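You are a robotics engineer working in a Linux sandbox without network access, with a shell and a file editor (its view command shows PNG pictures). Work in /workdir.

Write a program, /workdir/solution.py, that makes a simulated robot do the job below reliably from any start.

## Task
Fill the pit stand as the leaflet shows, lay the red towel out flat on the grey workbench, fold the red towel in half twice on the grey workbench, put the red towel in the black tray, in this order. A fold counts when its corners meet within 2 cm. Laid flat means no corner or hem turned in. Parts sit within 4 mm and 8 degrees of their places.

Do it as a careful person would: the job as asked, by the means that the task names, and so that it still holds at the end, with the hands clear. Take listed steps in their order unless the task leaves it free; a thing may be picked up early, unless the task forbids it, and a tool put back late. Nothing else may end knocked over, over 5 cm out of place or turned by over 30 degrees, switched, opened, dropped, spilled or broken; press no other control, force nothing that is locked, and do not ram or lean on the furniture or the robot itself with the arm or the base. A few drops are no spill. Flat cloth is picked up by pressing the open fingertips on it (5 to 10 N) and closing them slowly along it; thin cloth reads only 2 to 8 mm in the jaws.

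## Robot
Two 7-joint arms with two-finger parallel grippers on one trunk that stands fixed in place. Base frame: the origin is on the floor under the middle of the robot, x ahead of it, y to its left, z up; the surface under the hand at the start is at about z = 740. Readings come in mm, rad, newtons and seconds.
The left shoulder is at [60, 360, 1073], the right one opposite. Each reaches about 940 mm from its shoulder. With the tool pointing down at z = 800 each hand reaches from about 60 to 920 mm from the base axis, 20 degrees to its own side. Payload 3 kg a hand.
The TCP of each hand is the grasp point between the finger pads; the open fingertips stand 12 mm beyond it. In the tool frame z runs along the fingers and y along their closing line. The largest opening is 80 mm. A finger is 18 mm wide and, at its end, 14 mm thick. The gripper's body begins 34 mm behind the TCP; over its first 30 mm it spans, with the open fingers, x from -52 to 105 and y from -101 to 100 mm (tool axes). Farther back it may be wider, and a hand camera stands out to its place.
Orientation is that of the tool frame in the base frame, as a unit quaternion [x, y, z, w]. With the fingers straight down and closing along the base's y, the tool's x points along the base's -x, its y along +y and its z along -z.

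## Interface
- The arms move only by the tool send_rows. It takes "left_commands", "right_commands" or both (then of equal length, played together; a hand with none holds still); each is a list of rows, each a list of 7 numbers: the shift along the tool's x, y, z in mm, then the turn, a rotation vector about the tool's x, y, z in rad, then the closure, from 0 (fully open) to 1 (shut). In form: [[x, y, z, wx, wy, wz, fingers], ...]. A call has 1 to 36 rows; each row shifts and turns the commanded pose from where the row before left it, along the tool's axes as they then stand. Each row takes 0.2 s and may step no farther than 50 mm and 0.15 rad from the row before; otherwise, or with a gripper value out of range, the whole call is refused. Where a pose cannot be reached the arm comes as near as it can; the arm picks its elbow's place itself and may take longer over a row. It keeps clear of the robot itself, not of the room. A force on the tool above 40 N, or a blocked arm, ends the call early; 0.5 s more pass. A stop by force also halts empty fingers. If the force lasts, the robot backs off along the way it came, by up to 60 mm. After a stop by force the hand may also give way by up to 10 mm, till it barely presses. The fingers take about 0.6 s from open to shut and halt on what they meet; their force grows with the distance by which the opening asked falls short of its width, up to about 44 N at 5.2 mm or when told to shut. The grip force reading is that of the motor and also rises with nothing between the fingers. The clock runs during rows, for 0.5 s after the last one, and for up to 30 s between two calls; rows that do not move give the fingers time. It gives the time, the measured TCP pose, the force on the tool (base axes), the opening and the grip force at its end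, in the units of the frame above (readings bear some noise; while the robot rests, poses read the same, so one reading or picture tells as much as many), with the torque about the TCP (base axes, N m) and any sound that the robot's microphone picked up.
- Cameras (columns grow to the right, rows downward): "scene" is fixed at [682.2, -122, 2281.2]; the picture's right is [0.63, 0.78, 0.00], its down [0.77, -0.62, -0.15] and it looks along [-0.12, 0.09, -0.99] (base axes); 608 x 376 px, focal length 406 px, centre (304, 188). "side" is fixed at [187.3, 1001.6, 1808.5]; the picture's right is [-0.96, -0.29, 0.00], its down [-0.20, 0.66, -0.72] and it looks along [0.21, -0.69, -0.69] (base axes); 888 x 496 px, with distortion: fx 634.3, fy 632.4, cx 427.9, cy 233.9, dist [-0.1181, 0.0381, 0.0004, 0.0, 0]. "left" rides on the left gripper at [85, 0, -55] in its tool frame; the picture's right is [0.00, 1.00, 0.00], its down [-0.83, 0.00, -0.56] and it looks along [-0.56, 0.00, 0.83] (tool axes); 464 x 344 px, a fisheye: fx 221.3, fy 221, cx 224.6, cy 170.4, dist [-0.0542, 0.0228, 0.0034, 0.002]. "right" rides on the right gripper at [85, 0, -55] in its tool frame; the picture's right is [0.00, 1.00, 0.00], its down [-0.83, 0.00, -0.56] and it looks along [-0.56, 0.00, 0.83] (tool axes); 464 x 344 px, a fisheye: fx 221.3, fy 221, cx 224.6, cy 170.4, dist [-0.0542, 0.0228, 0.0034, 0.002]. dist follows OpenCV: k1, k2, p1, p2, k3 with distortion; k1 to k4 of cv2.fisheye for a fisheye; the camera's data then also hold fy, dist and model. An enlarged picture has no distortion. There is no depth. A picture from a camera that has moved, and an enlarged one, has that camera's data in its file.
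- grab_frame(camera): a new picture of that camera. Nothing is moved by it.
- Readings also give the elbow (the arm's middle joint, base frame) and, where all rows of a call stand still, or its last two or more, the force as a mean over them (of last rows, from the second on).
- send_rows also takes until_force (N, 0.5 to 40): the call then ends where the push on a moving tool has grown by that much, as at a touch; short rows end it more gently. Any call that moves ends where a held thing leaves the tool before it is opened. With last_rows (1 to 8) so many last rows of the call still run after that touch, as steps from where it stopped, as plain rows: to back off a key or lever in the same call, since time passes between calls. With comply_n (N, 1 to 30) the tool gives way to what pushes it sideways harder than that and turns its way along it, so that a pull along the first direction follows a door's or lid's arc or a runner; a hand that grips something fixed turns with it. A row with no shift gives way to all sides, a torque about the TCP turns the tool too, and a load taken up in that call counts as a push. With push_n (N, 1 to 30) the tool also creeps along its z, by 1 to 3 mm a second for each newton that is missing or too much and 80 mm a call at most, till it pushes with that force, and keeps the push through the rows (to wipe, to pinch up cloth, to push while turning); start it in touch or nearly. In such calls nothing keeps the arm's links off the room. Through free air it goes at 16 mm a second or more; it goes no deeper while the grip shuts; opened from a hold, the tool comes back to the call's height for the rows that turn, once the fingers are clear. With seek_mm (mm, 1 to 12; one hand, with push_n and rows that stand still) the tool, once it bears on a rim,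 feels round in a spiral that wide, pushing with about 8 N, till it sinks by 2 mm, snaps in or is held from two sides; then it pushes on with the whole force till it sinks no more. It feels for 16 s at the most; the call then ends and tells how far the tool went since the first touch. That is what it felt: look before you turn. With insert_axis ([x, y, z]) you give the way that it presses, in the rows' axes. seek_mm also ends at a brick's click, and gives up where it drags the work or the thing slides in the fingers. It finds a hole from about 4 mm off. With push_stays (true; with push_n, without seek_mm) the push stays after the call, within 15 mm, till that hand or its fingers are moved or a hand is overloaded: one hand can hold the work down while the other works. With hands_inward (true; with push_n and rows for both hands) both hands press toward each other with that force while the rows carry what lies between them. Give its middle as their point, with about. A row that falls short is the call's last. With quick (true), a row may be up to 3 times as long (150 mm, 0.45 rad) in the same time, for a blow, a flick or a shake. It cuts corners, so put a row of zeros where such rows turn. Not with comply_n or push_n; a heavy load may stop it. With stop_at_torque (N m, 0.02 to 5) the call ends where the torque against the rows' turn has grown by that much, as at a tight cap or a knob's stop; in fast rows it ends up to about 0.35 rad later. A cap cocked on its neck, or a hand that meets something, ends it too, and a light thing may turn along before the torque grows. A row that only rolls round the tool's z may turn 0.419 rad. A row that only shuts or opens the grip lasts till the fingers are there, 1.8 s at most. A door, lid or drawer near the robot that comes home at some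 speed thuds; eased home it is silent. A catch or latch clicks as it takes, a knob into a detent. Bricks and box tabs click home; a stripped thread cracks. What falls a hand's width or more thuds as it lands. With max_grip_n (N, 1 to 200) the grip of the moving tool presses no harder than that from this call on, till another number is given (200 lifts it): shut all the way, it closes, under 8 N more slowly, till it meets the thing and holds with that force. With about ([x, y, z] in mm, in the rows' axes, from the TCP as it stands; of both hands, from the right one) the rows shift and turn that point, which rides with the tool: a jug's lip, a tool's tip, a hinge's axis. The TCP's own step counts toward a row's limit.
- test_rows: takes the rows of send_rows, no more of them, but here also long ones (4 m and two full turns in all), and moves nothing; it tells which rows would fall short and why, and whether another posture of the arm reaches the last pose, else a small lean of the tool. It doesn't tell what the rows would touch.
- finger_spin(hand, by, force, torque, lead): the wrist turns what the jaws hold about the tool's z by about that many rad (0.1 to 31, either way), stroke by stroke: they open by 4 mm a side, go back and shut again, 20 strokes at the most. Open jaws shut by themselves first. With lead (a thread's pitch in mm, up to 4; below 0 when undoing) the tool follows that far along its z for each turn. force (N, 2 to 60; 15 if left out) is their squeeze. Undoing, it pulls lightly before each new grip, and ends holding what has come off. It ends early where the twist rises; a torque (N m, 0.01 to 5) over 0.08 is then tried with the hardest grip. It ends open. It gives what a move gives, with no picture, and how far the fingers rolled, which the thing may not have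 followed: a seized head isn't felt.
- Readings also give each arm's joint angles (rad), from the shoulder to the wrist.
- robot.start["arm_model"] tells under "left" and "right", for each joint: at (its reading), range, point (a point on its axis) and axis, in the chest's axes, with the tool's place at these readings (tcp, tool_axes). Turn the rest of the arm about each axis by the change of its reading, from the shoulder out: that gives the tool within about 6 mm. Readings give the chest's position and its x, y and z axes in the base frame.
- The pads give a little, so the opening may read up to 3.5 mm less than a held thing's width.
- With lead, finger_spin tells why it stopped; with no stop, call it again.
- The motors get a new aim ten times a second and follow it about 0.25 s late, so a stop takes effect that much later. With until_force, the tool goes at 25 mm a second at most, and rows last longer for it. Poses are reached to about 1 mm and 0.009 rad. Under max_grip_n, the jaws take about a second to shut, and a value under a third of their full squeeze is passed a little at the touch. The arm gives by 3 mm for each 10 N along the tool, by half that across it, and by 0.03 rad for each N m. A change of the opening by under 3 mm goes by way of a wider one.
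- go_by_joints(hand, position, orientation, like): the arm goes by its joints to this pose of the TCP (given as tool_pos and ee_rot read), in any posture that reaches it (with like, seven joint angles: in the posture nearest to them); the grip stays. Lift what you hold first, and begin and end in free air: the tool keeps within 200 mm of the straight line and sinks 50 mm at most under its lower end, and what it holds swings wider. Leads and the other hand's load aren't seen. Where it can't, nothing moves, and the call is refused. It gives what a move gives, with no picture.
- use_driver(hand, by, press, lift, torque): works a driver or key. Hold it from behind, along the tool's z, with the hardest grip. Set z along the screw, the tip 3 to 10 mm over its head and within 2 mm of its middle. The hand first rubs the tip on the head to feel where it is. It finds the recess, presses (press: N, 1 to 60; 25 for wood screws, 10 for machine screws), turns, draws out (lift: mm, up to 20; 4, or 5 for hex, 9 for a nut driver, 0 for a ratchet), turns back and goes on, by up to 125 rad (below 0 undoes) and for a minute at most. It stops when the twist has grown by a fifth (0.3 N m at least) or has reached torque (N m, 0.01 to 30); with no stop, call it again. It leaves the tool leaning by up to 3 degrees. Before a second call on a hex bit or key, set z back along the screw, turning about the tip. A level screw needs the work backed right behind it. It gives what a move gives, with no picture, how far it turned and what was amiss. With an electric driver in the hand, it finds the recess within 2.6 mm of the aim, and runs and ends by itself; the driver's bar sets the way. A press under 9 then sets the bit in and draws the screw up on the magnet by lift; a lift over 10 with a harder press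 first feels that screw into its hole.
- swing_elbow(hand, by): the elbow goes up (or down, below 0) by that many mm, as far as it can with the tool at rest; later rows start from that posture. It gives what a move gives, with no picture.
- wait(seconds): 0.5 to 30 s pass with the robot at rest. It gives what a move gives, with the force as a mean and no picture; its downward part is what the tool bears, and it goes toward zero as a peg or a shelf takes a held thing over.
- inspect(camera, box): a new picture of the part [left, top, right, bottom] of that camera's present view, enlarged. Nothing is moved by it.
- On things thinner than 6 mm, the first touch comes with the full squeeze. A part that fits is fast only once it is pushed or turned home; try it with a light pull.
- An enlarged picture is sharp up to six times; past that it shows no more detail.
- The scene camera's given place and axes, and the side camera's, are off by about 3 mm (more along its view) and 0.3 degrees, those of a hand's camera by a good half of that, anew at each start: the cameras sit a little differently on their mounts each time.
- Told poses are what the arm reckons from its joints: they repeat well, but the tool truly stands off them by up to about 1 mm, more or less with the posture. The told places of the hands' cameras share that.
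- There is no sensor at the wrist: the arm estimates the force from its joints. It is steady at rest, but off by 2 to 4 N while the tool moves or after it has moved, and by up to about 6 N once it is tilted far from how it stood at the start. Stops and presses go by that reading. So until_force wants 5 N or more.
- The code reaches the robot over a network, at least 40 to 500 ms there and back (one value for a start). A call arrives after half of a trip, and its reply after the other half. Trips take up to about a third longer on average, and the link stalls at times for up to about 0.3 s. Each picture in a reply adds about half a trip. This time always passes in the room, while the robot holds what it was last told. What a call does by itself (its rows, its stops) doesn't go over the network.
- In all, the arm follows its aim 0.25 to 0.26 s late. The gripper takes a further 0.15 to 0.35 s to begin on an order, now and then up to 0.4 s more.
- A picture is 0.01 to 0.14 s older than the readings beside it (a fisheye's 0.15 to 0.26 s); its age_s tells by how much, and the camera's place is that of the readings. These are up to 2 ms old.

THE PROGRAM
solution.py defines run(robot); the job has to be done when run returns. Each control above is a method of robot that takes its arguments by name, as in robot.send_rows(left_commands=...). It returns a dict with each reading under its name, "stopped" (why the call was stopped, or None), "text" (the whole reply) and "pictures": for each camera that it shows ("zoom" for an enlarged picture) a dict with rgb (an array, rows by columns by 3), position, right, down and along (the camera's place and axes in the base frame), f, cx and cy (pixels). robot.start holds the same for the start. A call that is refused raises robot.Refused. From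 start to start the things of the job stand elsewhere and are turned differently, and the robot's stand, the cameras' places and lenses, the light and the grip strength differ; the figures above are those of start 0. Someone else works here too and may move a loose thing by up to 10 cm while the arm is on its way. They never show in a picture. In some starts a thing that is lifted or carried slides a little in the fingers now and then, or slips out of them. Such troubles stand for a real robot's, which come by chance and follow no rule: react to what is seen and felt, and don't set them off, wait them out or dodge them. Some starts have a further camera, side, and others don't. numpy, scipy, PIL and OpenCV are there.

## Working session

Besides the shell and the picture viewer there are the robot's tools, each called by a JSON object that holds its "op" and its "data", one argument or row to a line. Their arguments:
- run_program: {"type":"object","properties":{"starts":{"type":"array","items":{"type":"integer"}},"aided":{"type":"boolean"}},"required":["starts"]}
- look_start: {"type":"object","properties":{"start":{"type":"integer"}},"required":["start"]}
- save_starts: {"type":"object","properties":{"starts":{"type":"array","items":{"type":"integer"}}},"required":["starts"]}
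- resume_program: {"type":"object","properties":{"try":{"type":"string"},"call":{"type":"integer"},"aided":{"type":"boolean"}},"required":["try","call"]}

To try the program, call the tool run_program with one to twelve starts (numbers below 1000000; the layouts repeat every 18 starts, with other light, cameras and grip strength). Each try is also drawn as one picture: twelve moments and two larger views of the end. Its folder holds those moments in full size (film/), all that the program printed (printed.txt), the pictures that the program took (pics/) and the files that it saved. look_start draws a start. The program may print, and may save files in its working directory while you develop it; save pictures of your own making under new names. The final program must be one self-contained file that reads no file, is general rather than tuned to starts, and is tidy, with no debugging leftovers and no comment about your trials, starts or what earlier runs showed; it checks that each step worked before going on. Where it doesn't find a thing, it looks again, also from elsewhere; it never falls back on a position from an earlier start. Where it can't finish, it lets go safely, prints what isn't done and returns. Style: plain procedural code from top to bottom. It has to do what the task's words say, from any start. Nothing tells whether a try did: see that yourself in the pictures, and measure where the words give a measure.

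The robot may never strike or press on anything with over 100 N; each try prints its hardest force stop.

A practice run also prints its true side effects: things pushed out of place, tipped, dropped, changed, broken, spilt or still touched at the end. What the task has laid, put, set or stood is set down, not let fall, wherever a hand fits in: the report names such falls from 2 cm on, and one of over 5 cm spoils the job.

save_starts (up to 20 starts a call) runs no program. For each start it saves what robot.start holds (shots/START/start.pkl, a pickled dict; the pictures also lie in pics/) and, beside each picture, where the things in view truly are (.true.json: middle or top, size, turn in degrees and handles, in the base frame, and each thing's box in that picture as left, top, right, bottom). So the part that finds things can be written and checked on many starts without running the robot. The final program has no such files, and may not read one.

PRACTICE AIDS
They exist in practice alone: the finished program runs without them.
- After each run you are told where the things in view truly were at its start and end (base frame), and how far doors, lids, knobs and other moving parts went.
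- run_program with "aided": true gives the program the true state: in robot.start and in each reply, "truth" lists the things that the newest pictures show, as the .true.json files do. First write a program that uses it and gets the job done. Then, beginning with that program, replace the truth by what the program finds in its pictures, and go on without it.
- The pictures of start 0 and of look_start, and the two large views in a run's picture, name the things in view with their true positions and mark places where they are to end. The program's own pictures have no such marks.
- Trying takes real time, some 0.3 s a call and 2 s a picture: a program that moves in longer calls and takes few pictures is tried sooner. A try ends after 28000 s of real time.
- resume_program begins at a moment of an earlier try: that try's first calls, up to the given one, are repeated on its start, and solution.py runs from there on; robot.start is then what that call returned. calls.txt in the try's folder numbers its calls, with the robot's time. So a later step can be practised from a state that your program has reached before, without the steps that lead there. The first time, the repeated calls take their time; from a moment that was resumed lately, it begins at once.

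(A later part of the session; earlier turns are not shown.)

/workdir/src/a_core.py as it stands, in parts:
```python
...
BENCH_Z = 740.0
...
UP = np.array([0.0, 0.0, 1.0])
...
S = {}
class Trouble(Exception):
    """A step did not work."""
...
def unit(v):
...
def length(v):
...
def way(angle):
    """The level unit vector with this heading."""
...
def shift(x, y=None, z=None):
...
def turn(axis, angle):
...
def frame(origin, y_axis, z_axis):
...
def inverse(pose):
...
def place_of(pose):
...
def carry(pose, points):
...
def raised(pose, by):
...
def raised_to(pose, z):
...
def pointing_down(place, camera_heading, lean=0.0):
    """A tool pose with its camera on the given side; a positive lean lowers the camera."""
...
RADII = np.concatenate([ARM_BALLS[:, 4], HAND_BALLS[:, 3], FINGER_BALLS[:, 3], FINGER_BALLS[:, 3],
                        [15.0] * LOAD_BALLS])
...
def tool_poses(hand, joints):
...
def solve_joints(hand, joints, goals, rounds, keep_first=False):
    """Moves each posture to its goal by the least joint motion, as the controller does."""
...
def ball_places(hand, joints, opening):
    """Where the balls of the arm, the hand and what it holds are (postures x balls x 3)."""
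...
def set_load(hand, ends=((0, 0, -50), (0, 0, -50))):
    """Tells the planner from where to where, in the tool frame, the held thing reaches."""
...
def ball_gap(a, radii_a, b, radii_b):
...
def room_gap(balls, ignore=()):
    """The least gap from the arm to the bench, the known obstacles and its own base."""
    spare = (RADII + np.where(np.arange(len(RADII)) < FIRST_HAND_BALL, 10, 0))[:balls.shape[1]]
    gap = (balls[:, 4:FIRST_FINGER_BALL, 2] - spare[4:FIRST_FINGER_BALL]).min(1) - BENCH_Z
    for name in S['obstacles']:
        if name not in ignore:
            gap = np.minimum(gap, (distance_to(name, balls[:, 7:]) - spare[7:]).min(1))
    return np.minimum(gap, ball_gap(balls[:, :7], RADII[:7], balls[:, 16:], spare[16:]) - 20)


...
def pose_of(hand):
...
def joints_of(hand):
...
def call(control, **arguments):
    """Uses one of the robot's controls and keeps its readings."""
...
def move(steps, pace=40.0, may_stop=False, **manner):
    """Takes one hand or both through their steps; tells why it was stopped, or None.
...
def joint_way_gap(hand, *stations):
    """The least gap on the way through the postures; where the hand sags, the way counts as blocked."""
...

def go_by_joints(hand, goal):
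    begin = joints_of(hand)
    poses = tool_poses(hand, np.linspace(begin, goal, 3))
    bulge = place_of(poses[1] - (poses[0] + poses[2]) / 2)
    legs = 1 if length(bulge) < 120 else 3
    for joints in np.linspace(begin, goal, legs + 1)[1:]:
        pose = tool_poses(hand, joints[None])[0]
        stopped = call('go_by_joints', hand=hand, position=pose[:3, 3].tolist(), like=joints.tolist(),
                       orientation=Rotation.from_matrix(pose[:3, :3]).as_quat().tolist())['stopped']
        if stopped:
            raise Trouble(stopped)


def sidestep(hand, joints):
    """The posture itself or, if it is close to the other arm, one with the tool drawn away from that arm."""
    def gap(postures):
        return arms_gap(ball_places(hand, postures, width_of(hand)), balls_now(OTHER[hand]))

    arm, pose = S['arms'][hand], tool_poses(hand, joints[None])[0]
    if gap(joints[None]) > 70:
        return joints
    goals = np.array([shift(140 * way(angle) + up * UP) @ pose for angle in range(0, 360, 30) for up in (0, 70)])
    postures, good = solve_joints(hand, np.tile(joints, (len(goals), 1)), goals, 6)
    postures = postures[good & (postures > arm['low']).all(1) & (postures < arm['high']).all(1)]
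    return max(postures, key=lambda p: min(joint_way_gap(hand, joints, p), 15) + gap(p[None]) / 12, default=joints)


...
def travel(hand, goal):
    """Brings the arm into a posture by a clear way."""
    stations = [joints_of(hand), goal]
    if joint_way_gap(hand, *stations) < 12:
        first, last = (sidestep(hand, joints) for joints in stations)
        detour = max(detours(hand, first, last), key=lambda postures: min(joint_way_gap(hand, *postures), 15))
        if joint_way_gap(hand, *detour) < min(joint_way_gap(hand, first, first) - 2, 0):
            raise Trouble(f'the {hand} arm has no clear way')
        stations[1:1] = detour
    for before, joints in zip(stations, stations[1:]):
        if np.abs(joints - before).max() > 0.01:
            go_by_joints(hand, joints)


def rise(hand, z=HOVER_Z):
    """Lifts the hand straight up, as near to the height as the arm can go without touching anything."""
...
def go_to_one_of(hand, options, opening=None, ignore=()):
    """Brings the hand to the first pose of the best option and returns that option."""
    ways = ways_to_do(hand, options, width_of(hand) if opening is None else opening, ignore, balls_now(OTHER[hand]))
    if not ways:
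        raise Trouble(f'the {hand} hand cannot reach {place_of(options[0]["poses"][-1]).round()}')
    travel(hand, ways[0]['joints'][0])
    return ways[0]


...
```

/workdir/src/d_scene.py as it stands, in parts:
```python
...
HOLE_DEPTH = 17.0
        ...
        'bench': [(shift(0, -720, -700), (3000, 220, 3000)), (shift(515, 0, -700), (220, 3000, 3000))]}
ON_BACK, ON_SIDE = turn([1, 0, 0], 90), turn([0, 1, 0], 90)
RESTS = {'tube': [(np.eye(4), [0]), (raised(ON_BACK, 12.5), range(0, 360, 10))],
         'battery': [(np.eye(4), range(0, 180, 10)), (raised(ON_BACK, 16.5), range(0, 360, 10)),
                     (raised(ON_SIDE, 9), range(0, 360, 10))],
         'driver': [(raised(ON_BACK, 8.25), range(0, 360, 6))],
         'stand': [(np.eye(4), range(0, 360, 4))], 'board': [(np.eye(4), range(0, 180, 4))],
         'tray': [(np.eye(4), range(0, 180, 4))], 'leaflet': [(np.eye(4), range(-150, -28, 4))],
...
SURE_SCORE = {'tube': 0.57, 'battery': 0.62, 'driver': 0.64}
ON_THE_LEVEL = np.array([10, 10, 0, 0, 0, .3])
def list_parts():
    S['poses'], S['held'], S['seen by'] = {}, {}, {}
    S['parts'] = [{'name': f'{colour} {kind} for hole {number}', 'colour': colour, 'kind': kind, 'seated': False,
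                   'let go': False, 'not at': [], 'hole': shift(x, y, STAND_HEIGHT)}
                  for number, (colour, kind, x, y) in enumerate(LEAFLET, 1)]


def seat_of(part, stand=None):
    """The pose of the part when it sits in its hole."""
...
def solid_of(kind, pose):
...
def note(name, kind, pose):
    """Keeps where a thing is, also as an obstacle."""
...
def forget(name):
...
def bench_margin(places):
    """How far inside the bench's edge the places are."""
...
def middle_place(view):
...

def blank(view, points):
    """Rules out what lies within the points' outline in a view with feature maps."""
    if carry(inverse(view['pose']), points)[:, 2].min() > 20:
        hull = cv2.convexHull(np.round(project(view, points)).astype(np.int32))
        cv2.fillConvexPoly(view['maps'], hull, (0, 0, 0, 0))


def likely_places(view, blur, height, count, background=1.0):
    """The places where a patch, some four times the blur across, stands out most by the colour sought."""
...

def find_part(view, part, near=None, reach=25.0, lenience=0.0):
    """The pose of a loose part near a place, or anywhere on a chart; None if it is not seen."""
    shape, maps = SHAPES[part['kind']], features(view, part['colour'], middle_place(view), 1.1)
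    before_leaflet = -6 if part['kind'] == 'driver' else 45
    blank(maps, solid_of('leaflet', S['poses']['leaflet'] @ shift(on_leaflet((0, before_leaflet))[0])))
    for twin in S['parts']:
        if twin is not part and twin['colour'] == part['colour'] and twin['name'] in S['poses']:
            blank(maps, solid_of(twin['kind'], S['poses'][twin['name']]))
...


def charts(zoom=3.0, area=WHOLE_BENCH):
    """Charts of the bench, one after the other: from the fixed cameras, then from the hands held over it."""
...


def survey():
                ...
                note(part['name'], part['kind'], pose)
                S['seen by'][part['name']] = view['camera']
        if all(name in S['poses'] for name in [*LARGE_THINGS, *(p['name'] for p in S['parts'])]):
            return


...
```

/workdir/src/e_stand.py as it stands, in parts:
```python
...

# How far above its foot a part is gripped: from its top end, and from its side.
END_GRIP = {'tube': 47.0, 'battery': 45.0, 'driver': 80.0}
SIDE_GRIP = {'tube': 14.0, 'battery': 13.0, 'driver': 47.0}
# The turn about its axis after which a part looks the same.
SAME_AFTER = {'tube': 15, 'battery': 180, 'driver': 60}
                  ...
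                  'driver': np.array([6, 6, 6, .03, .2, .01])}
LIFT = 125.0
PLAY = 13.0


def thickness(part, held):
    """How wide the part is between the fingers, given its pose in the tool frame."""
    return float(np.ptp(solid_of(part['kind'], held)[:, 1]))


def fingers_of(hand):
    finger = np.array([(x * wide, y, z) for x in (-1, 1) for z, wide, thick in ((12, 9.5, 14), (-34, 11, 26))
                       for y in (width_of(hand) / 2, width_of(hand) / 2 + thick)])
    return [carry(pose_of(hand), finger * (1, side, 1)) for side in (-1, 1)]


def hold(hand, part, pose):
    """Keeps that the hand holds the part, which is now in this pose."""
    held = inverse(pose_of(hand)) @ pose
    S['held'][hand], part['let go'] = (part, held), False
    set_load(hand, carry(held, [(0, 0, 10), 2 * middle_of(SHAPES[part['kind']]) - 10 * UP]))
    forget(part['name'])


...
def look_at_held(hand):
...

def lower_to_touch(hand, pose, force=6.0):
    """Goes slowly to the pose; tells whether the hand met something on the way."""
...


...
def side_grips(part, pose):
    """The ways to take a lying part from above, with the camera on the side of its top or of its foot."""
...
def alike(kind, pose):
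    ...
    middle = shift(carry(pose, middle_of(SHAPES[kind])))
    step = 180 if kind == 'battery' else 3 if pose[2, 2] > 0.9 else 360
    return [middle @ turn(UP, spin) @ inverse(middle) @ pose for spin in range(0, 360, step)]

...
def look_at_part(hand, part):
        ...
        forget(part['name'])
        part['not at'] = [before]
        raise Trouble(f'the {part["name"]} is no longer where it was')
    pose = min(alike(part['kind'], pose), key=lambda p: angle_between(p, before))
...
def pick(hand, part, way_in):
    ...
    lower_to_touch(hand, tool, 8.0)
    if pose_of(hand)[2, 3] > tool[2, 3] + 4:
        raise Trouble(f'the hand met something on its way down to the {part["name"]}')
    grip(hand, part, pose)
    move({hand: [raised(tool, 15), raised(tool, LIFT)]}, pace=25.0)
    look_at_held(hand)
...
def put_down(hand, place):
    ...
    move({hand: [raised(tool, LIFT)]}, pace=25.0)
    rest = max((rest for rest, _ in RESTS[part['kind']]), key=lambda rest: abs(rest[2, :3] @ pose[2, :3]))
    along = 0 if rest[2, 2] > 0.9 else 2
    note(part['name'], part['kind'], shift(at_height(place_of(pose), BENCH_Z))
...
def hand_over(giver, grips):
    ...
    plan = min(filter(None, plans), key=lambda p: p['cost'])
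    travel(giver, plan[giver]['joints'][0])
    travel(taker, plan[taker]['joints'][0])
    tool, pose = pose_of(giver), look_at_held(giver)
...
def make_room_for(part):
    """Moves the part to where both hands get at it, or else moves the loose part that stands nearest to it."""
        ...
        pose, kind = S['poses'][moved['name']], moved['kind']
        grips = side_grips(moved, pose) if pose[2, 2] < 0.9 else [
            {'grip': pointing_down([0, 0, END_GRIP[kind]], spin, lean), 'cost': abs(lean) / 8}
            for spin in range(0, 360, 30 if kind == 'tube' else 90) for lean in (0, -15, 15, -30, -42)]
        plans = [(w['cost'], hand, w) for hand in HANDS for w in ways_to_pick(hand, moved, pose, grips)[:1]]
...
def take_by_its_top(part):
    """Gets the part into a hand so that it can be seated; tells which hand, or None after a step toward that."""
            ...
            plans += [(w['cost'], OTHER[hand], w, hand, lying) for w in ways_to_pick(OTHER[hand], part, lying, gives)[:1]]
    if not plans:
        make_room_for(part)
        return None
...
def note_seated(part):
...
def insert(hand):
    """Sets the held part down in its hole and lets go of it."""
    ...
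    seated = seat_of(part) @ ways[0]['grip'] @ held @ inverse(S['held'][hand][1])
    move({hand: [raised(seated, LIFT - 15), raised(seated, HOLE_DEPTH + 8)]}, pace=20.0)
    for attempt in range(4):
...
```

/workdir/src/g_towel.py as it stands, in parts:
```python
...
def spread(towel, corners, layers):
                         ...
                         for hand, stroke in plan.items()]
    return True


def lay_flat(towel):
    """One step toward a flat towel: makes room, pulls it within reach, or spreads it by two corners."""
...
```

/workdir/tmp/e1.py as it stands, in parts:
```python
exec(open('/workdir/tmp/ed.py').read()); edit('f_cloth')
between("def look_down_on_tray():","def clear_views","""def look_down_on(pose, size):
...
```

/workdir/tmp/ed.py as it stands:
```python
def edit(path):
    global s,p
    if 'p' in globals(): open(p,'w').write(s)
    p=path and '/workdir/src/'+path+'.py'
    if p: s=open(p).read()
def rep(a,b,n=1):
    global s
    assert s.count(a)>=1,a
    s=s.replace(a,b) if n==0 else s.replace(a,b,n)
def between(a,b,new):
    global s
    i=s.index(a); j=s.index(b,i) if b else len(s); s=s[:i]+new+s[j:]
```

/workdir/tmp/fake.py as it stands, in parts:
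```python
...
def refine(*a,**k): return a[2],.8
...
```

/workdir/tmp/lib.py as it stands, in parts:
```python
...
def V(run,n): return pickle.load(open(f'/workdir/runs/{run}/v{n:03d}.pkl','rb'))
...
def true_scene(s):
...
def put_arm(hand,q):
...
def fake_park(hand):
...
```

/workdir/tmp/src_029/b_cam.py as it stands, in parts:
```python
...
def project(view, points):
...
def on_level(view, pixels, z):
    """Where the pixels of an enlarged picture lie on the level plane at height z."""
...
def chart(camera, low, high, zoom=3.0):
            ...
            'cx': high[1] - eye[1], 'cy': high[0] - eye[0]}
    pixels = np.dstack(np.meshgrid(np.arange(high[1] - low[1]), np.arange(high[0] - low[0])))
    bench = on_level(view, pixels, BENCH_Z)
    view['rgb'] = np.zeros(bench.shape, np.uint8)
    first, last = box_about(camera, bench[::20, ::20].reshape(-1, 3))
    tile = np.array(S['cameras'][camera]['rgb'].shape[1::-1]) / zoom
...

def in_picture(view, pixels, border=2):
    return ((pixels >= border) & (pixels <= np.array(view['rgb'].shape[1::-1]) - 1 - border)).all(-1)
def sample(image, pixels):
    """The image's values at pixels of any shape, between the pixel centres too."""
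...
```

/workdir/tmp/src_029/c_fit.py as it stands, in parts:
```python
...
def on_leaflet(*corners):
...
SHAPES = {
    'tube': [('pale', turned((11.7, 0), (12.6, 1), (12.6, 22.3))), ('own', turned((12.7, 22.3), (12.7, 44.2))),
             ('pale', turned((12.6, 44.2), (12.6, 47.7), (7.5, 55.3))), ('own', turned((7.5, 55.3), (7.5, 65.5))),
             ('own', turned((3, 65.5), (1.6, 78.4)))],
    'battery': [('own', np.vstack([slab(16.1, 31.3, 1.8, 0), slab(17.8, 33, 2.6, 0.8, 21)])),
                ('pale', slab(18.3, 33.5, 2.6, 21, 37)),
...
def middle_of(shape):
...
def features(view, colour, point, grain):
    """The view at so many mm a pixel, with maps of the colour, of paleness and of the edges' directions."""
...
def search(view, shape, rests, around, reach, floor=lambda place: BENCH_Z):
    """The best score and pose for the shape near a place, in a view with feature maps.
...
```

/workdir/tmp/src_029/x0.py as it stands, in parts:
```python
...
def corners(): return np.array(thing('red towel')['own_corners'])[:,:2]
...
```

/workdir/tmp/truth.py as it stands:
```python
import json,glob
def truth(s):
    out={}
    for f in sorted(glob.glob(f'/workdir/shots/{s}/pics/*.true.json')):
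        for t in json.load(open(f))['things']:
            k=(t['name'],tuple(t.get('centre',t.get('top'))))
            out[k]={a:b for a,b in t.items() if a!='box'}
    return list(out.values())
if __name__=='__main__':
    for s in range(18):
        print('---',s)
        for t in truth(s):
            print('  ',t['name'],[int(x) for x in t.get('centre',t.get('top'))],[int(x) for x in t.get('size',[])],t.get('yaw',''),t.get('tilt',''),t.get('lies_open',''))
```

```bash
cd /workdir; grep -E "go_b" runs/031_start73/joints.txt | awk '$2>430 && $2<830' | sed 's/, / /g' | awk '{ if ($14>15 && $14<17.0) print $1,$2,$4,$5,$6,$7,$8,$9,$10,$11,$12,$13}' | head -20; grep -n "no way there" runs/031_start7[45]/log.txt runs/031_start88/log.txt | cut -c1-70; for x in 74:13[0-9] 88:11[0-5]; do grep -E "^${x#*:} " runs/031_start${x%:*}/joints.txt | sed 's/, / /g' | tail -4; done
```

```text
227 438.0 [0.38 0.17 0.37 2.35 1.84 0.3 -2.77] [476 -2 924]
230 443.1 [0.41 0.09 0.35 2.4 1.0 0.45 -2.15] [447 -22 950]
231 444.9 [0.45 0.03 0.31 2.4 0.28 0.67 -1.7] [416 0 950]
232 446.6 [0.47 0.0 0.31 2.4 -0.35 0.86 -1.32] [420 54 950]
233 448.5 [0.88 0.1 -0.11 2.43 -1.1 0.9 -0.82] [468 98 924]
234 449.9 [1.01 0.36 -0.04 2.05 -0.92 1.06 -0.86] [468 -43 924]
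264 506.2 [0.23 0.21 0.4 2.33 1.37 0.55 0.46] [485 -3 924]
265 509.0 [0.27 -0.3 -0.01 2.75 -0.0 0.69 1.65] [429 261 949]
297 564.5 [0.37 0.16 0.42 2.39 1.11 0.21 -0.99] [476 -7 930]
298 569.2 [0.36 -0.29 0.02 2.74 0.01 0.68 1.75] [420 219 950]
330 625.2 [0.44 0.16 0.3 2.35 1.82 0.3 -1.69] [476 -3 926]
333 631.6 [0.51 0.59 0.02 1.64 0.56 1.49 0.65] [507 -24 924]
363 689.2 [0.54 0.17 0.22 2.35 1.85 0.31 -2.77] [476 -5 924]
366 694.2 [0.59 0.12 0.19 2.37 0.91 0.35 -2.21] [468 -28 950]
367 696.1 [0.7 0.11 0.08 2.35 0.11 0.45 -1.79] [452 -35 950]
368 698.0 [0.82 0.11 -0.0 2.34 -0.65 0.52 -1.44] [449 -30 950]
369 700.0 [0.9 0.18 -0.08 2.33 -1.51 0.53 -0.98] [462 -30 924]
399 759.0 [0.29 0.16 0.46 2.37 1.81 0.3 -1.69] [473 1 928]
402 766.5 [0.41 0.33 0.11 2.1 0.96 0.99 0.9] [495 -11 925]
432 821.6 [0.39 0.27 0.14 2.19 1.06 0.87 -1.66] [494 0 927]
runs/031_start74/log.txt:116: 278.3 #134 TROUBLE go_by_joints was refu
runs/031_start75/log.txt:152: 413.5 #215 TROUBLE go_by_joints was refu
runs/031_start88/log.txt:98: 254.6 #115 TROUBLE go_by_joints was refus
136 283.3 go_b [-1.2 -0.53 0.0 2.75 0.0 0.92 -0.0] [190 690 1013] 35.5 0 [0.67 0.83 0.0 1.15 -0.02 1.94 -0.02] [523 6 940] 15.9 2
137 284.9 send [-1.2 -0.53 0.0 2.75 0.0 0.92 -0.0] [190 690 1013] 35.5 1 [0.67 0.96 0.01 1.18 -0.02 1.79 -0.02] [523 6 840] 15.9 1
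138 287.2 send [-1.2 -0.53 0.0 2.75 0.0 0.92 -0.0] [190 690 1013] 35.5 1 [0.67 1.01 0.01 1.16 -0.03 1.76 -0.02] [523 6 813] 15.9 4
139 289.1 send [-1.2 -0.53 0.0 2.75 0.0 0.92 -0.0] [190 690 1013] 35.5 1 [0.67 1.01 0.01 1.16 -0.03 1.76 -0.02] [523 6 813] 28.9 1
110 248.7 send [0.11 0.66 -0.1 1.97 -0.28 0.39 1.13] [692 354 783] 46.8 1 [0.06 -0.65 -0.0 2.79 0.0 1.01 -0.0] [390 -340 1033] 80.0 1
111 251.1 send [0.12 0.73 -0.11 1.94 -0.28 0.35 1.14] [692 355 755] 46.8 2 [0.06 -0.65 -0.0 2.79 0.0 1.01 -0.0] [390 -340 1033] 80.0 1
112 252.6 send [0.12 0.73 -0.11 1.94 -0.28 0.35 1.14] [692 355 755] 32.8 3 [0.06 -0.65 -0.0 2.79 0.0 1.01 -0.0] [390 -340 1033] 80.0 2
113 254.6 send [0.07 0.46 -0.05 2.01 -0.25 0.55 1.08] [691 355 878] 32.8 1 [0.06 -0.65 -0.0 2.79 0.0 1.01 -0.0] [390 -340 1033] 80.0 1
```

```bash
cd /workdir; cat > tmp/u4.py <<'E'
exec(open('/workdir/tmp/lib.py').read())
true_scene(1)
g=[0.27,-0.3,-0.01,2.75,0,0.69,1.65]
for tag,a,b in [('no',[0.46,0.16,0.28,2.36,1.82,0.32,-1.7],g),('no',[0.38,0.17,0.37,2.35,1.84,0.3,-2.77],g),('ok',[0.23,0.21,0.4,2.33,1.37,0.55,0.46],g),('ok',[0.37,0.16,0.42,2.39,1.11,0.21,-0.99],g),
  ('ok',[0.44,0.16,0.3,2.35,1.82,0.3,-1.69],[0.51,0.59,0.02,1.64,0.56,1.49,0.65]),('ok',[0.29,0.16,0.46,2.37,1.81,0.3,-1.69],[0.41,0.33,0.11,2.1,0.96,0.99,0.9])]:
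    q=np.linspace(a,b,21); P=place_of(tool_poses('left',q)); B=ball_places('left',q,16)
    d=length(P-np.linspace(P[0],P[-1],21))
    print(tag,'sag %.0f'%(min(P[0,2],P[-1,2])-P[:,2].min()),'bulge %.0f mid %.0f'%(d.max(),d[10]),'wrist gap',ball_gap(B[:,13:17],RADII[13:17],B[:,24:42],RADII[24:42]).min().round())
E
OMP_NUM_THREADS=1 python3 tmp/u4.py
```

```text
no sag 0 bulge 36 mid 35 wrist gap 107.0
no sag 0 bulge 37 mid 37 wrist gap 94.0
ok sag 0 bulge 13 mid 13 wrist gap 134.0
ok sag 0 bulge 28 mid 28 wrist gap 129.0
ok sag 0 bulge 89 mid 89 wrist gap 106.0
ok sag 0 bulge 34 mid 34 wrist gap 106.0
```

```bash
cd /workdir; cat > tmp/u5.py <<'E'
import glob,re,numpy as np,json
np.set_printoptions(precision=2,suppress=True,linewidth=200)
D=[]
for f in glob.glob('/workdir/runs/0*/joints.txt'):
    last=None
    for l in open(f):
        b=re.findall(r'\[[^\]]*\]',l)
        if len(b)!=4: continue
        q=np.array([json.loads(b[0]),json.loads(b[2])]); w=[float(x.split()[0]) for x in re.findall(r'\] ([\d.]+ \d+)',l)]
        if last is not None and 'go_b' in l and len(w)==2:
            for k in (0,1):
                d=np.abs(q[k]-last[k])
                if d.max()>.05: D.append([*d,w[k]])
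        last=q
D=np.array(D); print(len(D),D.max(0)); print(np.histogram(D[:,6],np.arange(0,6.5,.5))[0]); print(D[np.argsort(-D[:,6])[:14]])
H=D[(D[:,7]>15)&(D[:,7]<18)]; print(len(H),np.histogram(H[:,6],np.arange(0,6.5,.5))[0])
E
python3 tmp/u5.py
```

```text
2920 [ 2.09  1.95  1.51  1.55  2.34  1.27  4.88 80.2 ]
[1566  871  201   80   90   57   46    1    1    7    0    0]
[[ 1.4   0.49  1.17  0.27  0.42  0.02  4.88 40.5 ]
 [ 0.34  0.13  0.43  0.06  0.38  0.01  4.86 40.6 ]
 [ 0.01  0.45  0.04  0.37  0.04  0.08  4.84 40.8 ]
 [ 0.13  0.65  0.02  0.55  0.01  0.09  4.78 24.  ]
 [ 0.88  0.2   0.79  0.04  0.09  0.25  4.7  40.6 ]
 [ 0.2   0.51  0.05  0.43  0.01  0.06  4.65 40.7 ]
 [ 0.04  0.66  0.01  0.57  0.02  0.09  4.54 24.1 ]
 [ 0.7   0.14  0.08  0.02  0.02  0.17  4.41 17.4 ]
 [ 0.09  0.1   0.1   0.05  0.43  0.19  3.52 40.6 ]
 [ 0.16  0.01  0.04  0.17  0.29  0.31  3.48 29.9 ]
 [ 0.19  0.56  0.08  0.28  0.11  0.63  3.41 24.2 ]
 [ 0.34  0.35  0.04  0.12  0.04  0.83  3.39 23.8 ]
 [ 0.96  0.57  0.06  0.15  0.01  0.41  3.31 35.3 ]
 [ 0.34  0.44  0.01  0.4   0.    0.05  3.3  45.8 ]]
351 [211  79  31   4  17   4   4   0   1   0   0   0]
```

```bash
cd /workdir; cp -r src tmp/src_031; cat > tmp/e.py <<'E'
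exec(open('/workdir/tmp/ed.py').read())
edit('a_core')
between('def go_by_joints(hand, goal):','def sidestep(','''def go_by_joints(hand, goal):
    """Turns the joints straight to the posture; a way that is long, bulges or is refused is taken in halves."""
    postures = np.linspace(joints_of(hand), goal, 3)
    poses, stride = tool_poses(hand, postures), np.abs(goal - postures[0]).max()
    if stride < 0.01:
        return
    if stride < 3 and length(place_of(poses[1] - (poses[0] + poses[2]) / 2)) < 120:
        try:
            stopped = call('go_by_joints', hand=hand, position=poses[2, :3, 3].tolist(), like=goal.tolist(),
                           orientation=Rotation.from_matrix(poses[2, :3, :3]).as_quat().tolist())['stopped']
        except Trouble:
            if stride < 0.8:
                raise
        else:
            if stopped:
                raise Trouble(stopped)
            return
    go_by_joints(hand, postures[1])
    if np.abs(joints_of(hand) - postures[1]).max() > stride / 3:
        raise Trouble(f'the {hand} arm does not take the posture asked of it')
    go_by_joints(hand, goal)


''')
rep('''    for before, joints in zip(stations, stations[1:]):
        if np.abs(joints - before).max() > 0.01:
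            go_by_joints(hand, joints)
''','''    go_through(hand, stations)
''')
rep('''def sidestep(''','''def go_through(hand, postures):
    for before, joints in zip([joints_of(hand), *postures], postures):
        if np.abs(joints - before).max() > 0.01:
            go_by_joints(hand, joints)


def sidestep(''')
rep('''    if stride < 0.01:
        return
''','')
edit('e_stand')
between('def thickness(','def fingers_of','''def thickness(part, held):
    """How wide the part is between the fingers, given its pose in the tool frame."""
    shape, height = SHAPES[part['kind']], inverse(held)[2, 3]
    pieces = [corners for _, corners in shape if corners[:, 2].min() < height + 12] or [shape[0][1]]
    return float(np.ptp(carry(held, np.vstack(pieces))[:, 1]))


''')
rep('''def lower_to_touch(''','''def carry_low(hand, goals):
    """Brings the held part to the first of the postures to which there is a clear, straight or nearly straight way.

    The postures begin with the lowest, so that a part that slips falls no farther than need be.
    """
    arm, pose = S['arms'][hand], pose_of(hand)
    for (steps_up, goal), aside in itertools.product(enumerate(goals), (0, 60, -60)):
        direct = np.linspace(joints_of(hand), goal, 5)
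        poses = tool_poses(hand, direct)
        begin = place_of(raised(pose, np.clip(poses[-1, 2, 3] - pose[2, 3], 0, steps_up * LOW_LIFT)))
        across = unit(np.cross(UP, place_of(poses[-1]) - begin))
        poses[:, :3, 3] = np.linspace(begin, place_of(poses[-1]), 5) + np.outer((0, .8, 1, .8, 0), aside * across)
        postures, good = solve_joints(hand, direct, poses, 6)
        if (good.all() and (postures > arm['low'] - 0.04).all() and (postures < arm['high'] + 0.04).all()
                and joint_way_gap(hand, *postures) > 8):
            go_through(hand, postures)
            return
    rise(hand)
    travel(hand, goals[-1])


def lower_to_touch(''')
rep("LIFT = 125.0\n","LIFT = 125.0\nLOW_LIFT = LIFT / 3\n")
rep('''    if pose_of(hand)[2, 3] > tool[2, 3] + 4:
        raise Trouble(f'the hand met''','''    if pose_of(hand)[2, 3] > tool[2, 3] + (8 if way_in.get('snug') else 4):
        raise Trouble(f'the hand met''')
rep("move({hand: [raised(tool, 15), raised(tool, LIFT)]}, pace=25.0)","move({hand: [raised(tool, LOW_LIFT)]}, pace=12.0)")
rep("    travel(giver, plan[giver]['joints'][0])\n    travel(taker","    carry_low(giver, 3 * [plan[giver]['joints'][0]])\n    travel(taker")
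rep("        travel(hand, ways[0]['joints'][0])\n        look_at_held(hand)","        carry_low(hand, ways[0]['joints'][2::-1])\n        look_at_held(hand)")
rep("move({hand: [raised(seated, LIFT - 15), raised(seated, HOLE_DEPTH + 8)]}, pace=20.0)","move({hand: [raised_to(seated, pose_of(hand)[2, 3]), raised(seated, HOLE_DEPTH + 8)]}, pace=20.0)")
rep("3 if pose[2, 2] > 0.9 else 360","3 if abs(pose[2, 2]) > 0.9 else 360")
rep('''    rest = max((rest for rest, _ in RESTS[part['kind']]), key=lambda rest: abs(rest[2, :3] @ pose[2, :3]))
''','''    rests = [rest for rest, _ in RESTS[part['kind']] if rest[2, 2] > -0.9]
    rest = max(rests, key=lambda rest: abs(rest[2, :3] @ pose[2, :3]))
''')
rep('''        grips = side_grips(moved, pose) if pose[2, 2] < 0.9 else [
            {'grip': pointing_down([0, 0, END_GRIP[kind]], spin, lean), 'cost': abs(lean) / 8}
''','''        upper_end = shift(0, 0, END_GRIP[kind]) if pose[2, 2] > 0 else raised(ON_HEAD, SHAFT_GRIP)
        grips = side_grips(moved, pose) if abs(pose[2, 2]) < 0.9 else [
            {'grip': upper_end @ pointing_down([0, 0, 0], spin, lean), 'cost': abs(lean) / 8}
''')
rep("# The turn about its axis","SHAFT_GRIP = 12.0\n# The turn about its axis")
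rep("# How far above its foot a part is gripped: from its top end, and from its side.","# How far from its foot a part is gripped: from its top end, from its side, and a driver that stands on its head.")
rep("    if not plans:\n        make_room_for(part)","    if not plans or pose[2, 2] < -0.9:\n        make_room_for(part)")
rep("        part['not at'] = [before]\n","        part['not at'].append(before)\n")
rep('''            return True
        part['not at'] = []
    if part['name'] not in S['poses']:
        raise''','''            return True
    if part['name'] not in S['poses']:
        part['not at'] = []
        raise''')
rep("    S['held'][hand], part['let go'] = (part, held), False\n","    S['held'][hand], part['let go'], part['not at'] = (part, held), False, []\n")
edit('d_scene')
rep("ON_BACK, ON_SIDE = turn([1, 0, 0], 90), turn([0, 1, 0], 90)","ON_BACK, ON_SIDE, ON_HEAD = turn([1, 0, 0], 90), turn([0, 1, 0], 90), turn([1, 0, 0], 180)")
rep("'driver': [(raised(ON_BACK, 8.25), range(0, 360, 6))],","'driver': [(raised(ON_BACK, 8.25), range(0, 360, 6)), (raised(ON_HEAD, 91.5), range(0, 60, 20))],")
between('def find_part(','def charts(','''def standing_out(view, maps):
    """Where on a view's maps a thing differs from its surroundings, and from what the first chart showed there."""
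    image = cv2.resize(view['rgb'], maps['maps'].shape[1::-1], interpolation=cv2.INTER_AREA)
    smooth, ground = cv2.GaussianBlur(image, (0, 0), 0.8), cv2.medianBlur(image, 51).astype(np.float32)
    contrast = np.abs(smooth - ground).max(2) / (ground.mean(2) + 10)
    odd = cv2.morphologyEx(np.clip(contrast / 0.06 - 1.6, 0, 1), cv2.MORPH_CLOSE, np.ones((5, 5)))
    first = S['first charts'].get(view['camera'], view)
    if first is view:
        return odd
    then = sample(first['rgb'], project(first, on_level(maps, all_pixels(image), BENCH_Z)))
    change = cv2.absdiff(*(cv2.GaussianBlur(picture, (0, 0), 2.0) for picture in (then, image))).max(2)
    return odd * ndimage.maximum_filter(change > 0.08 * ground.mean(2) + 4, 15)


def find_part(view, part, near=None, reach=25.0, lenience=0.0):
    """The pose of a loose part near a place, or anywhere on a chart; None if it is not seen."""
    shape, maps = SHAPES[part['kind']], features(view, part['colour'], middle_place(view), 1.1)
    if part['colour'] == 'silver':
        maps['maps'][..., 0] = maps['maps'][..., 1] * standing_out(view, maps)
    before_leaflet = -6 if part['kind'] == 'driver' else 45
    blank(maps, solid_of('leaflet', S['poses']['leaflet'] @ shift(on_leaflet((0, before_leaflet))[0])))
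    for other in S['parts']:
        if other is not part and part['colour'] in (other['colour'], 'silver') and other['name'] in S['poses']:
            blank(maps, solid_of(other['kind'], S['poses'][other['name']]))
    places = [(near, reach)]
    if near is None:
        maps['maps'] *= (bench_margin(on_level(maps, all_pixels(maps['maps']), BENCH_Z + 30)) > -20)[..., None]
        for pose in part['not at']:
            blank(maps, solid_of(part['kind'], pose))
        places = [(place, reach) for place in likely_places(maps, 7, 25, 8)]
        if part['colour'] == 'silver' and 'board' in S['poses']:
            places.append((place_of(S['poses']['board']), 130))
    found = [search(maps, shape, RESTS[part['kind']], *place, floor_at) for place in places]
    found = [(score, pose) for score, pose in found if bench_margin(carry(pose, middle_of(shape))) > -5]
    score, pose = max(found, key=lambda entry: entry[0], default=(0, None))
    S['score'] = score
    if score < SURE_SCORE[part['kind']] - lenience:
        return None
    return refine(view, shape, pose, ON_THE_LEVEL)[0]


''')
rep("    S['poses'], S['held'], S['seen by'] = {}, {}, {}","    S['poses'], S['held'], S['seen by'], S['first charts'] = {}, {}, {}, {}")
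rep('''        if all(name in S['poses'] for name in [*LARGE''','''        if view['camera'] in S['fixed'] and all(part['name'] in S['poses'] for part in S['parts'][-1:]):
            S['first charts'].setdefault(view['camera'], view)
        if all(name in S['poses'] for name in [*LARGE''')
rep('''    for name in S['obstacles']:
        if S['seen by']''','''    if camera in S['first charts']:
        S['first charts'][camera]['pose'] = shift(drift) @ S['first charts'][camera]['pose']
    for name in S['obstacles']:
        if S['seen by']''')
edit('b_cam')
rep('''    pixels = np.dstack(np.meshgrid(np.arange(high[1] - low[1]), np.arange(high[0] - low[0])))
    bench = on_level(view, pixels, BENCH_Z)
    view['rgb'] = np.zeros(bench.shape, np.uint8)
''','''    view['rgb'] = np.zeros((high[0] - low[0], high[1] - low[1], 3), np.uint8)
    bench = on_level(view, all_pixels(view['rgb']), BENCH_Z)
''')
rep('''def in_picture(''','''def all_pixels(image):
    return np.dstack(np.meshgrid(*map(np.arange, image.shape[1::-1])))


def in_picture(''')
edit(None)
E
python3 tmp/e.py
python3 - <<'E'
exec(open('/workdir/tmp/ed.py').read())
edit('d_scene')
rep('''        if view['camera'] in S['fixed'] and all(part['name'] in S['poses'] for part in S['parts'][-1:]):
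            S['first charts'].setdefault(view['camera'], view)
''','')
rep('''                S['seen by'][part['name']] = view['camera']
''','''                S['seen by'][part['name']] = view['camera']
                if part['colour'] == 'silver' and view['camera'] in S['fixed']:
                    S['first charts'].setdefault(view['camera'], view)
''')
edit(None)
E
cat > tmp/u3.py <<'E'
exec(open('/workdir/tmp/lib.py').read())
SURE_SCORE.update(driver=-1)
cases=[('031_start80',n) for n in (3,74,76,77,99,102)]+[('031_start%d'%s,None) for s in (73,74,75,77,78,81,82,84,87,88,89)]
for r,n in cases:
    true_scene(int(r[-2:])%18); 
    f=next(k for k in range(1,9) if V(r,k)['camera']=='scene'); n=f if n in(None,3) else n
    v=V(r,n); p=S['parts'][9]; forget(p['name'])
    if n>9:
        first=V(r,f)
        if v['camera']=='scene': first['pose']=v['pose']
        S['first charts']['scene']=first
        for q in S['parts'][:9]: note_seated(q)
    t=[t for t in v['truth'] if 'silver' in t['name']]
    c=np.array(t[0]['centre']); t0=time.time()
    near=None if 'along' not in v else c; p['not at']=[]
    a=find_part(v,p,near); s=S['score']; e=length(carry(a,middle_of(SHAPES['driver']))-c)
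    o='%.2f e%.0f up %.0f %.1fs'%(s,e,a[2,2],time.time()-t0)
    if near is None:
        p['not at']=[a@shift(x,y,0) for x in(-10,0,10) for y in (-10,0,10)]; b=find_part(v,p,near); o+=' (next %.2f %s up %.0f)'%(S['score'],place_of(b).round()[:2],b[2,2])
    print(r,n,v['camera'],o)
E
OMP_NUM_THREADS=1 timeout 500 python3 -u tmp/u3.py
```

```text
031_start80 3 scene 0.75 e7 up 0 4.4s (next 0.66 [810. 366.] up 0)
031_start80 74 left 0.68 e3 up 0 0.4s
031_start80 76 scene 0.71 e5 up 0 5.0s (next 0.45 [487. 447.] up 0)
031_start80 77 right 0.74 e5 up 0 0.4s
031_start80 99 scene 0.66 e2 up 0 4.9s (next 0.45 [487. 449.] up 0)
031_start80 102 scene 0.49 e4 up -1 4.9s (next 0.45 [485. 458.] up 0)
031_start73 3 scene 0.91 e4 up 0 4.3s (next 0.70 [ 366. -442.] up 0)
031_start74 3 scene 0.93 e7 up 0 4.5s (next 0.68 [ 363. -202.] up 0)
031_start75 3 scene 0.88 e5 up 0 4.5s (next 0.62 [263. 402.] up 0)
031_start77 3 scene 0.93 e8 up 0 4.4s (next 0.67 [ 262. -279.] up 0)
031_start78 3 scene 0.92 e6 up 0 4.4s (next 0.65 [831. 471.] up 0)
031_start81 3 scene 0.98 e7 up 0 4.1s (next 0.63 [947. 582.] up 0)
031_start82 3 scene 0.92 e7 up 0 3.9s (next 0.67 [ 269. -288.] up 0)
031_start84 3 scene 0.78 e4 up 0 4.0s (next 0.64 [ 367. -225.] up 0)
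031_start87 3 scene 0.85 e7 up 0 3.9s (next 0.64 [307. 151.] up 0)
031_start88 3 scene 0.95 e7 up 0 4.0s (next 0.70 [317. 310.] up 0)
031_start89 3 scene 0.79 e4 up 0 4.0s (next 0.66 [710. 213.] up 0)
```

```bash
cd /workdir; python3 - <<'E'
exec(open('/workdir/tmp/ed.py').read())
edit('d_scene')
between('def standing_out(','def find_part(','''def standing_out(view):
    """How surely each pixel of a view's maps differs from its wider surroundings."""
    image = cv2.resize(view['rgb'], view['maps'].shape[1::-1], interpolation=cv2.INTER_AREA)
    ground = cv2.medianBlur(image, 51).astype(np.float32)
    contrast = np.abs(cv2.GaussianBlur(image, (0, 0), 0.8) - ground).max(2) / (ground.mean(2) + 10)
    return cv2.morphologyEx(np.clip(contrast / 0.06 - 1.6, 0, 1), cv2.MORPH_CLOSE, np.ones((5, 5)))


def changed_since(earlier, view):
    """Which pixels of a chart's maps are near something that an earlier chart showed otherwise."""
    places = on_level(view, all_pixels(view['maps']), BENCH_Z)
    then = cv2.GaussianBlur(sample(earlier['rgb'], project(earlier, places)), (0, 0), 2.0)
    now = cv2.GaussianBlur(cv2.resize(view['rgb'], then.shape[1::-1], interpolation=cv2.INTER_AREA), (0, 0), 2.0)
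    return ndimage.maximum_filter(cv2.absdiff(then, now).max(2) > 0.08 * now.mean(2) + 4, 15)


''')
rep('''        maps['maps'][..., 0] = maps['maps'][..., 1] * standing_out(view, maps)
''','''        # Silver is as grey as the bench, so it is told by its contrast and by what has changed.
        maps['maps'][..., 0] = maps['maps'][..., 1] * standing_out(maps)
        if view['camera'] in S['first charts']:
            maps['maps'] *= changed_since(S['first charts'][view['camera']], maps)[..., None]
            lenience = 0.2
''')
rep('''                    S['first charts'].setdefault(view['camera'], view)
''','''                    without_it = dict(view, rgb=view['rgb'].copy())
                    blank(without_it, solid_of(part['kind'], pose), 'rgb')
                    S['first charts'].setdefault(view['camera'], without_it)
''')
rep('''def blank(view, points):
    """Rules out what lies within the points' outline in a view with feature maps."""''','''def blank(view, points, layer='maps'):
    """Rules out what lies within the points' outline in a view."""''')
rep("cv2.fillConvexPoly(view['maps'], hull,","cv2.fillConvexPoly(view[layer], hull,")
edit(None)
E
sed -i 's/^cases=.*/cases=[("031_start80",n) for n in (76,99,102)]/' tmp/u3.py; OMP_NUM_THREADS=1 timeout 500 python3 -u tmp/u3.py; ./mk a_core b_cam c_fit d_scene e_stand dev x1; cat src/x1.py; grep -n "_tend\|tend_towel" src/dev.py; cat tmp/f2.py | head -40
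```

```text
031_start80 76 scene 0.71 e5 up 0 3.4s (next 0.40 [499. 397.] up 0)
031_start80 99 scene 0.66 e2 up 0 3.3s (next 0.40 [499. 401.] up 0)
031_start80 102 scene 0.49 e4 up -1 3.3s (next 0.40 [500. 389.] up 0)
def run(robot):
    prepare(robot); read_cameras(); list_parts()
    pickle.dump(robot.start,open('start.pkl','wb'))
    try:
        survey(); fill_stand()
    except Exception as e: log(traceback.format_exc()); print(repr(e))
50:_tend=tend_towel
51:def tend_towel(): log('STEP'); dump(); return _tend()
exec(open('/workdir/tmp/lib.py').read())
def pick(hand,part,w):
    put_arm(hand,w['joints'][-1]); hold(hand,part,S['poses'][part['name']]); put_arm(hand,w['joints'][0]); return True
look_at_held=lambda h:None
class Done(Exception): pass
def travel(h,q): raise Done()
_bp=best_pair
def best_pair(*a):
    r=_bp(*a); S['ho'].append(r and round(r['cost'])); return r
def put_down(h,p):
    part,_=S['held'][h]; S['ho']=[p[:2].tolist(),round(free_room(p))]; note(part['name'],part['kind'],shift(p)@RESTS[part['kind']][0][0])
for s in map(int,sys.argv[1:]):
    true_scene(s); o='%2d'%s; t0=time.time()
    for p in S['parts']:
        fake_park('right'); fake_park('left'); S['ho']=[]
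        try: take_by_its_top(p)
        except Done: pass
        except Trouble as e: o+=' !!'+str(e)
        c=min(S['plan'],key=lambda x:x[0]); o+=' |%.0f %s>%s'%(c[0],c[1][0],str(c[2])[0])+(' %s/%s'%c[3:5] if c[3] is not None else '')+(' S' if c[5] else '')
        if S['ho']: o+=' '+(str(min([x for x in S['ho'] if x] or [0])) if c[2] else str(S["ho"]))
        p['seated']=True; note(p['name'],p['kind'],seat_of(p)); S['held'].clear(); set_load('left'); set_load('right')
        for h in HANDS: put_arm(h,S['robot'].start[h+'_joint angles'])
    print(o,'%.0fs'%(time.time()-t0),flush=True)
```

```bash
cd /workdir; sed -i "s/^_tend=tend_towel/_tend=globals().get('tend_towel')/" src/dev.py; cat > tmp/f3.py <<'E'
exec(open('/workdir/tmp/lib.py').read())
def pick(hand,part,w):
    put_arm(hand,w['joints'][-1]); hold(hand,part,S['poses'][part['name']]); put_arm(hand,w['joints'][2]); S['now'][hand+'_width']=thickness(*S['held'][hand])-1; return True
class Done(Exception): pass
def look_at_held(h): raise Done
def travel(h,q): S['o']+='T'; raise Done()
def rise(h): pass
def park(h): fake_park(h)
def go_through(h,Q):
    P=place_of(tool_poses(h,Q)); S['o']+='%.0f-%.0f%s'%(P[0,2]-pose_of(h)[2,3],P[-1,2]-pose_of(h)[2,3],'b' if length(P[2]-(P[0]+P[4])/2)>20 else ''); raise Done
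def put_down(h,p):
    part,_=S['held'][h]; S['o']+='P'; note(part['name'],part['kind'],shift(p)@RESTS[part['kind']][0][0])
for s in map(int,sys.argv[1:]):
    true_scene(s); S['o']='%2d'%s; t0=time.time()
    for p in S['parts']:
        fake_park('right'); fake_park('left'); S['o']+=' |'
        try:
            h=take_by_its_top(p)
            if h: insert(h)
        except Done: pass
        except Trouble as e: S['o']+=' !!'+str(e)
        p['seated']=True; note(p['name'],p['kind'],seat_of(p)); S['held'].clear(); set_load('left'); set_load('right')
    print(S['o'],'%.0fs'%(time.time()-t0),flush=True)
E
OMP_NUM_THREADS=1 timeout 550 python3 tmp/f3.py 0 1 2 3 4 & OMP_NUM_THREADS=1 timeout 550 python3 tmp/f3.py 5 6 8 9 10; wait
```

```text
 5 |-0-5 |0-5 |42-47 |41-41 |42-47 |0-105 |0-105 |0-105 |0-105 |0-105 17s
 0 |0--1 |0-5b |0-5 |-0-5 |0-5 |0-105 |0-105 |0-105 |0-105 |0-105 20s
 6 |0-5 |0-5b |0-5b |42-47 |0-5 |-0-105 |P |0-105 |0-103 |0-105 15s
 1 |0-5 |0-5 |0-5 |-0-5 |0-5 |-0-105 |-0-103 |-0-105 |-0-103 |-0-105 20s
 8 |0-5b |0-5b |-0--1 |-0-5 |0-5b |P |P |-0-103 |-0-105 |0-105 15s
 2 |-0-5 |0-5b |0-5 |42-47b |0-5 |-0-105 |0-105 |-0-105 |0-105 |0-105 19s
 9 |0-5b |42-47 |42-47 |0-5 |P |0-105 |0-105 |0-103 |0-103 |0-105 17s
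 3 |0-5 |0-5 |0--1 |0-5 |0-5 |0-102 |0-105 |0-105 |0-105 |-0-105 16s
10 |0-5 |0-5 |0-5 |42-47 |42-47 |0-105 |0-105 |0-105 |0-105 |0-105 20s
 4 |0-5 |0-5b |0-5 |0-5 |-0-5 |0-105 |0-105 |-0-105 |0-105 |0-105 21s
```

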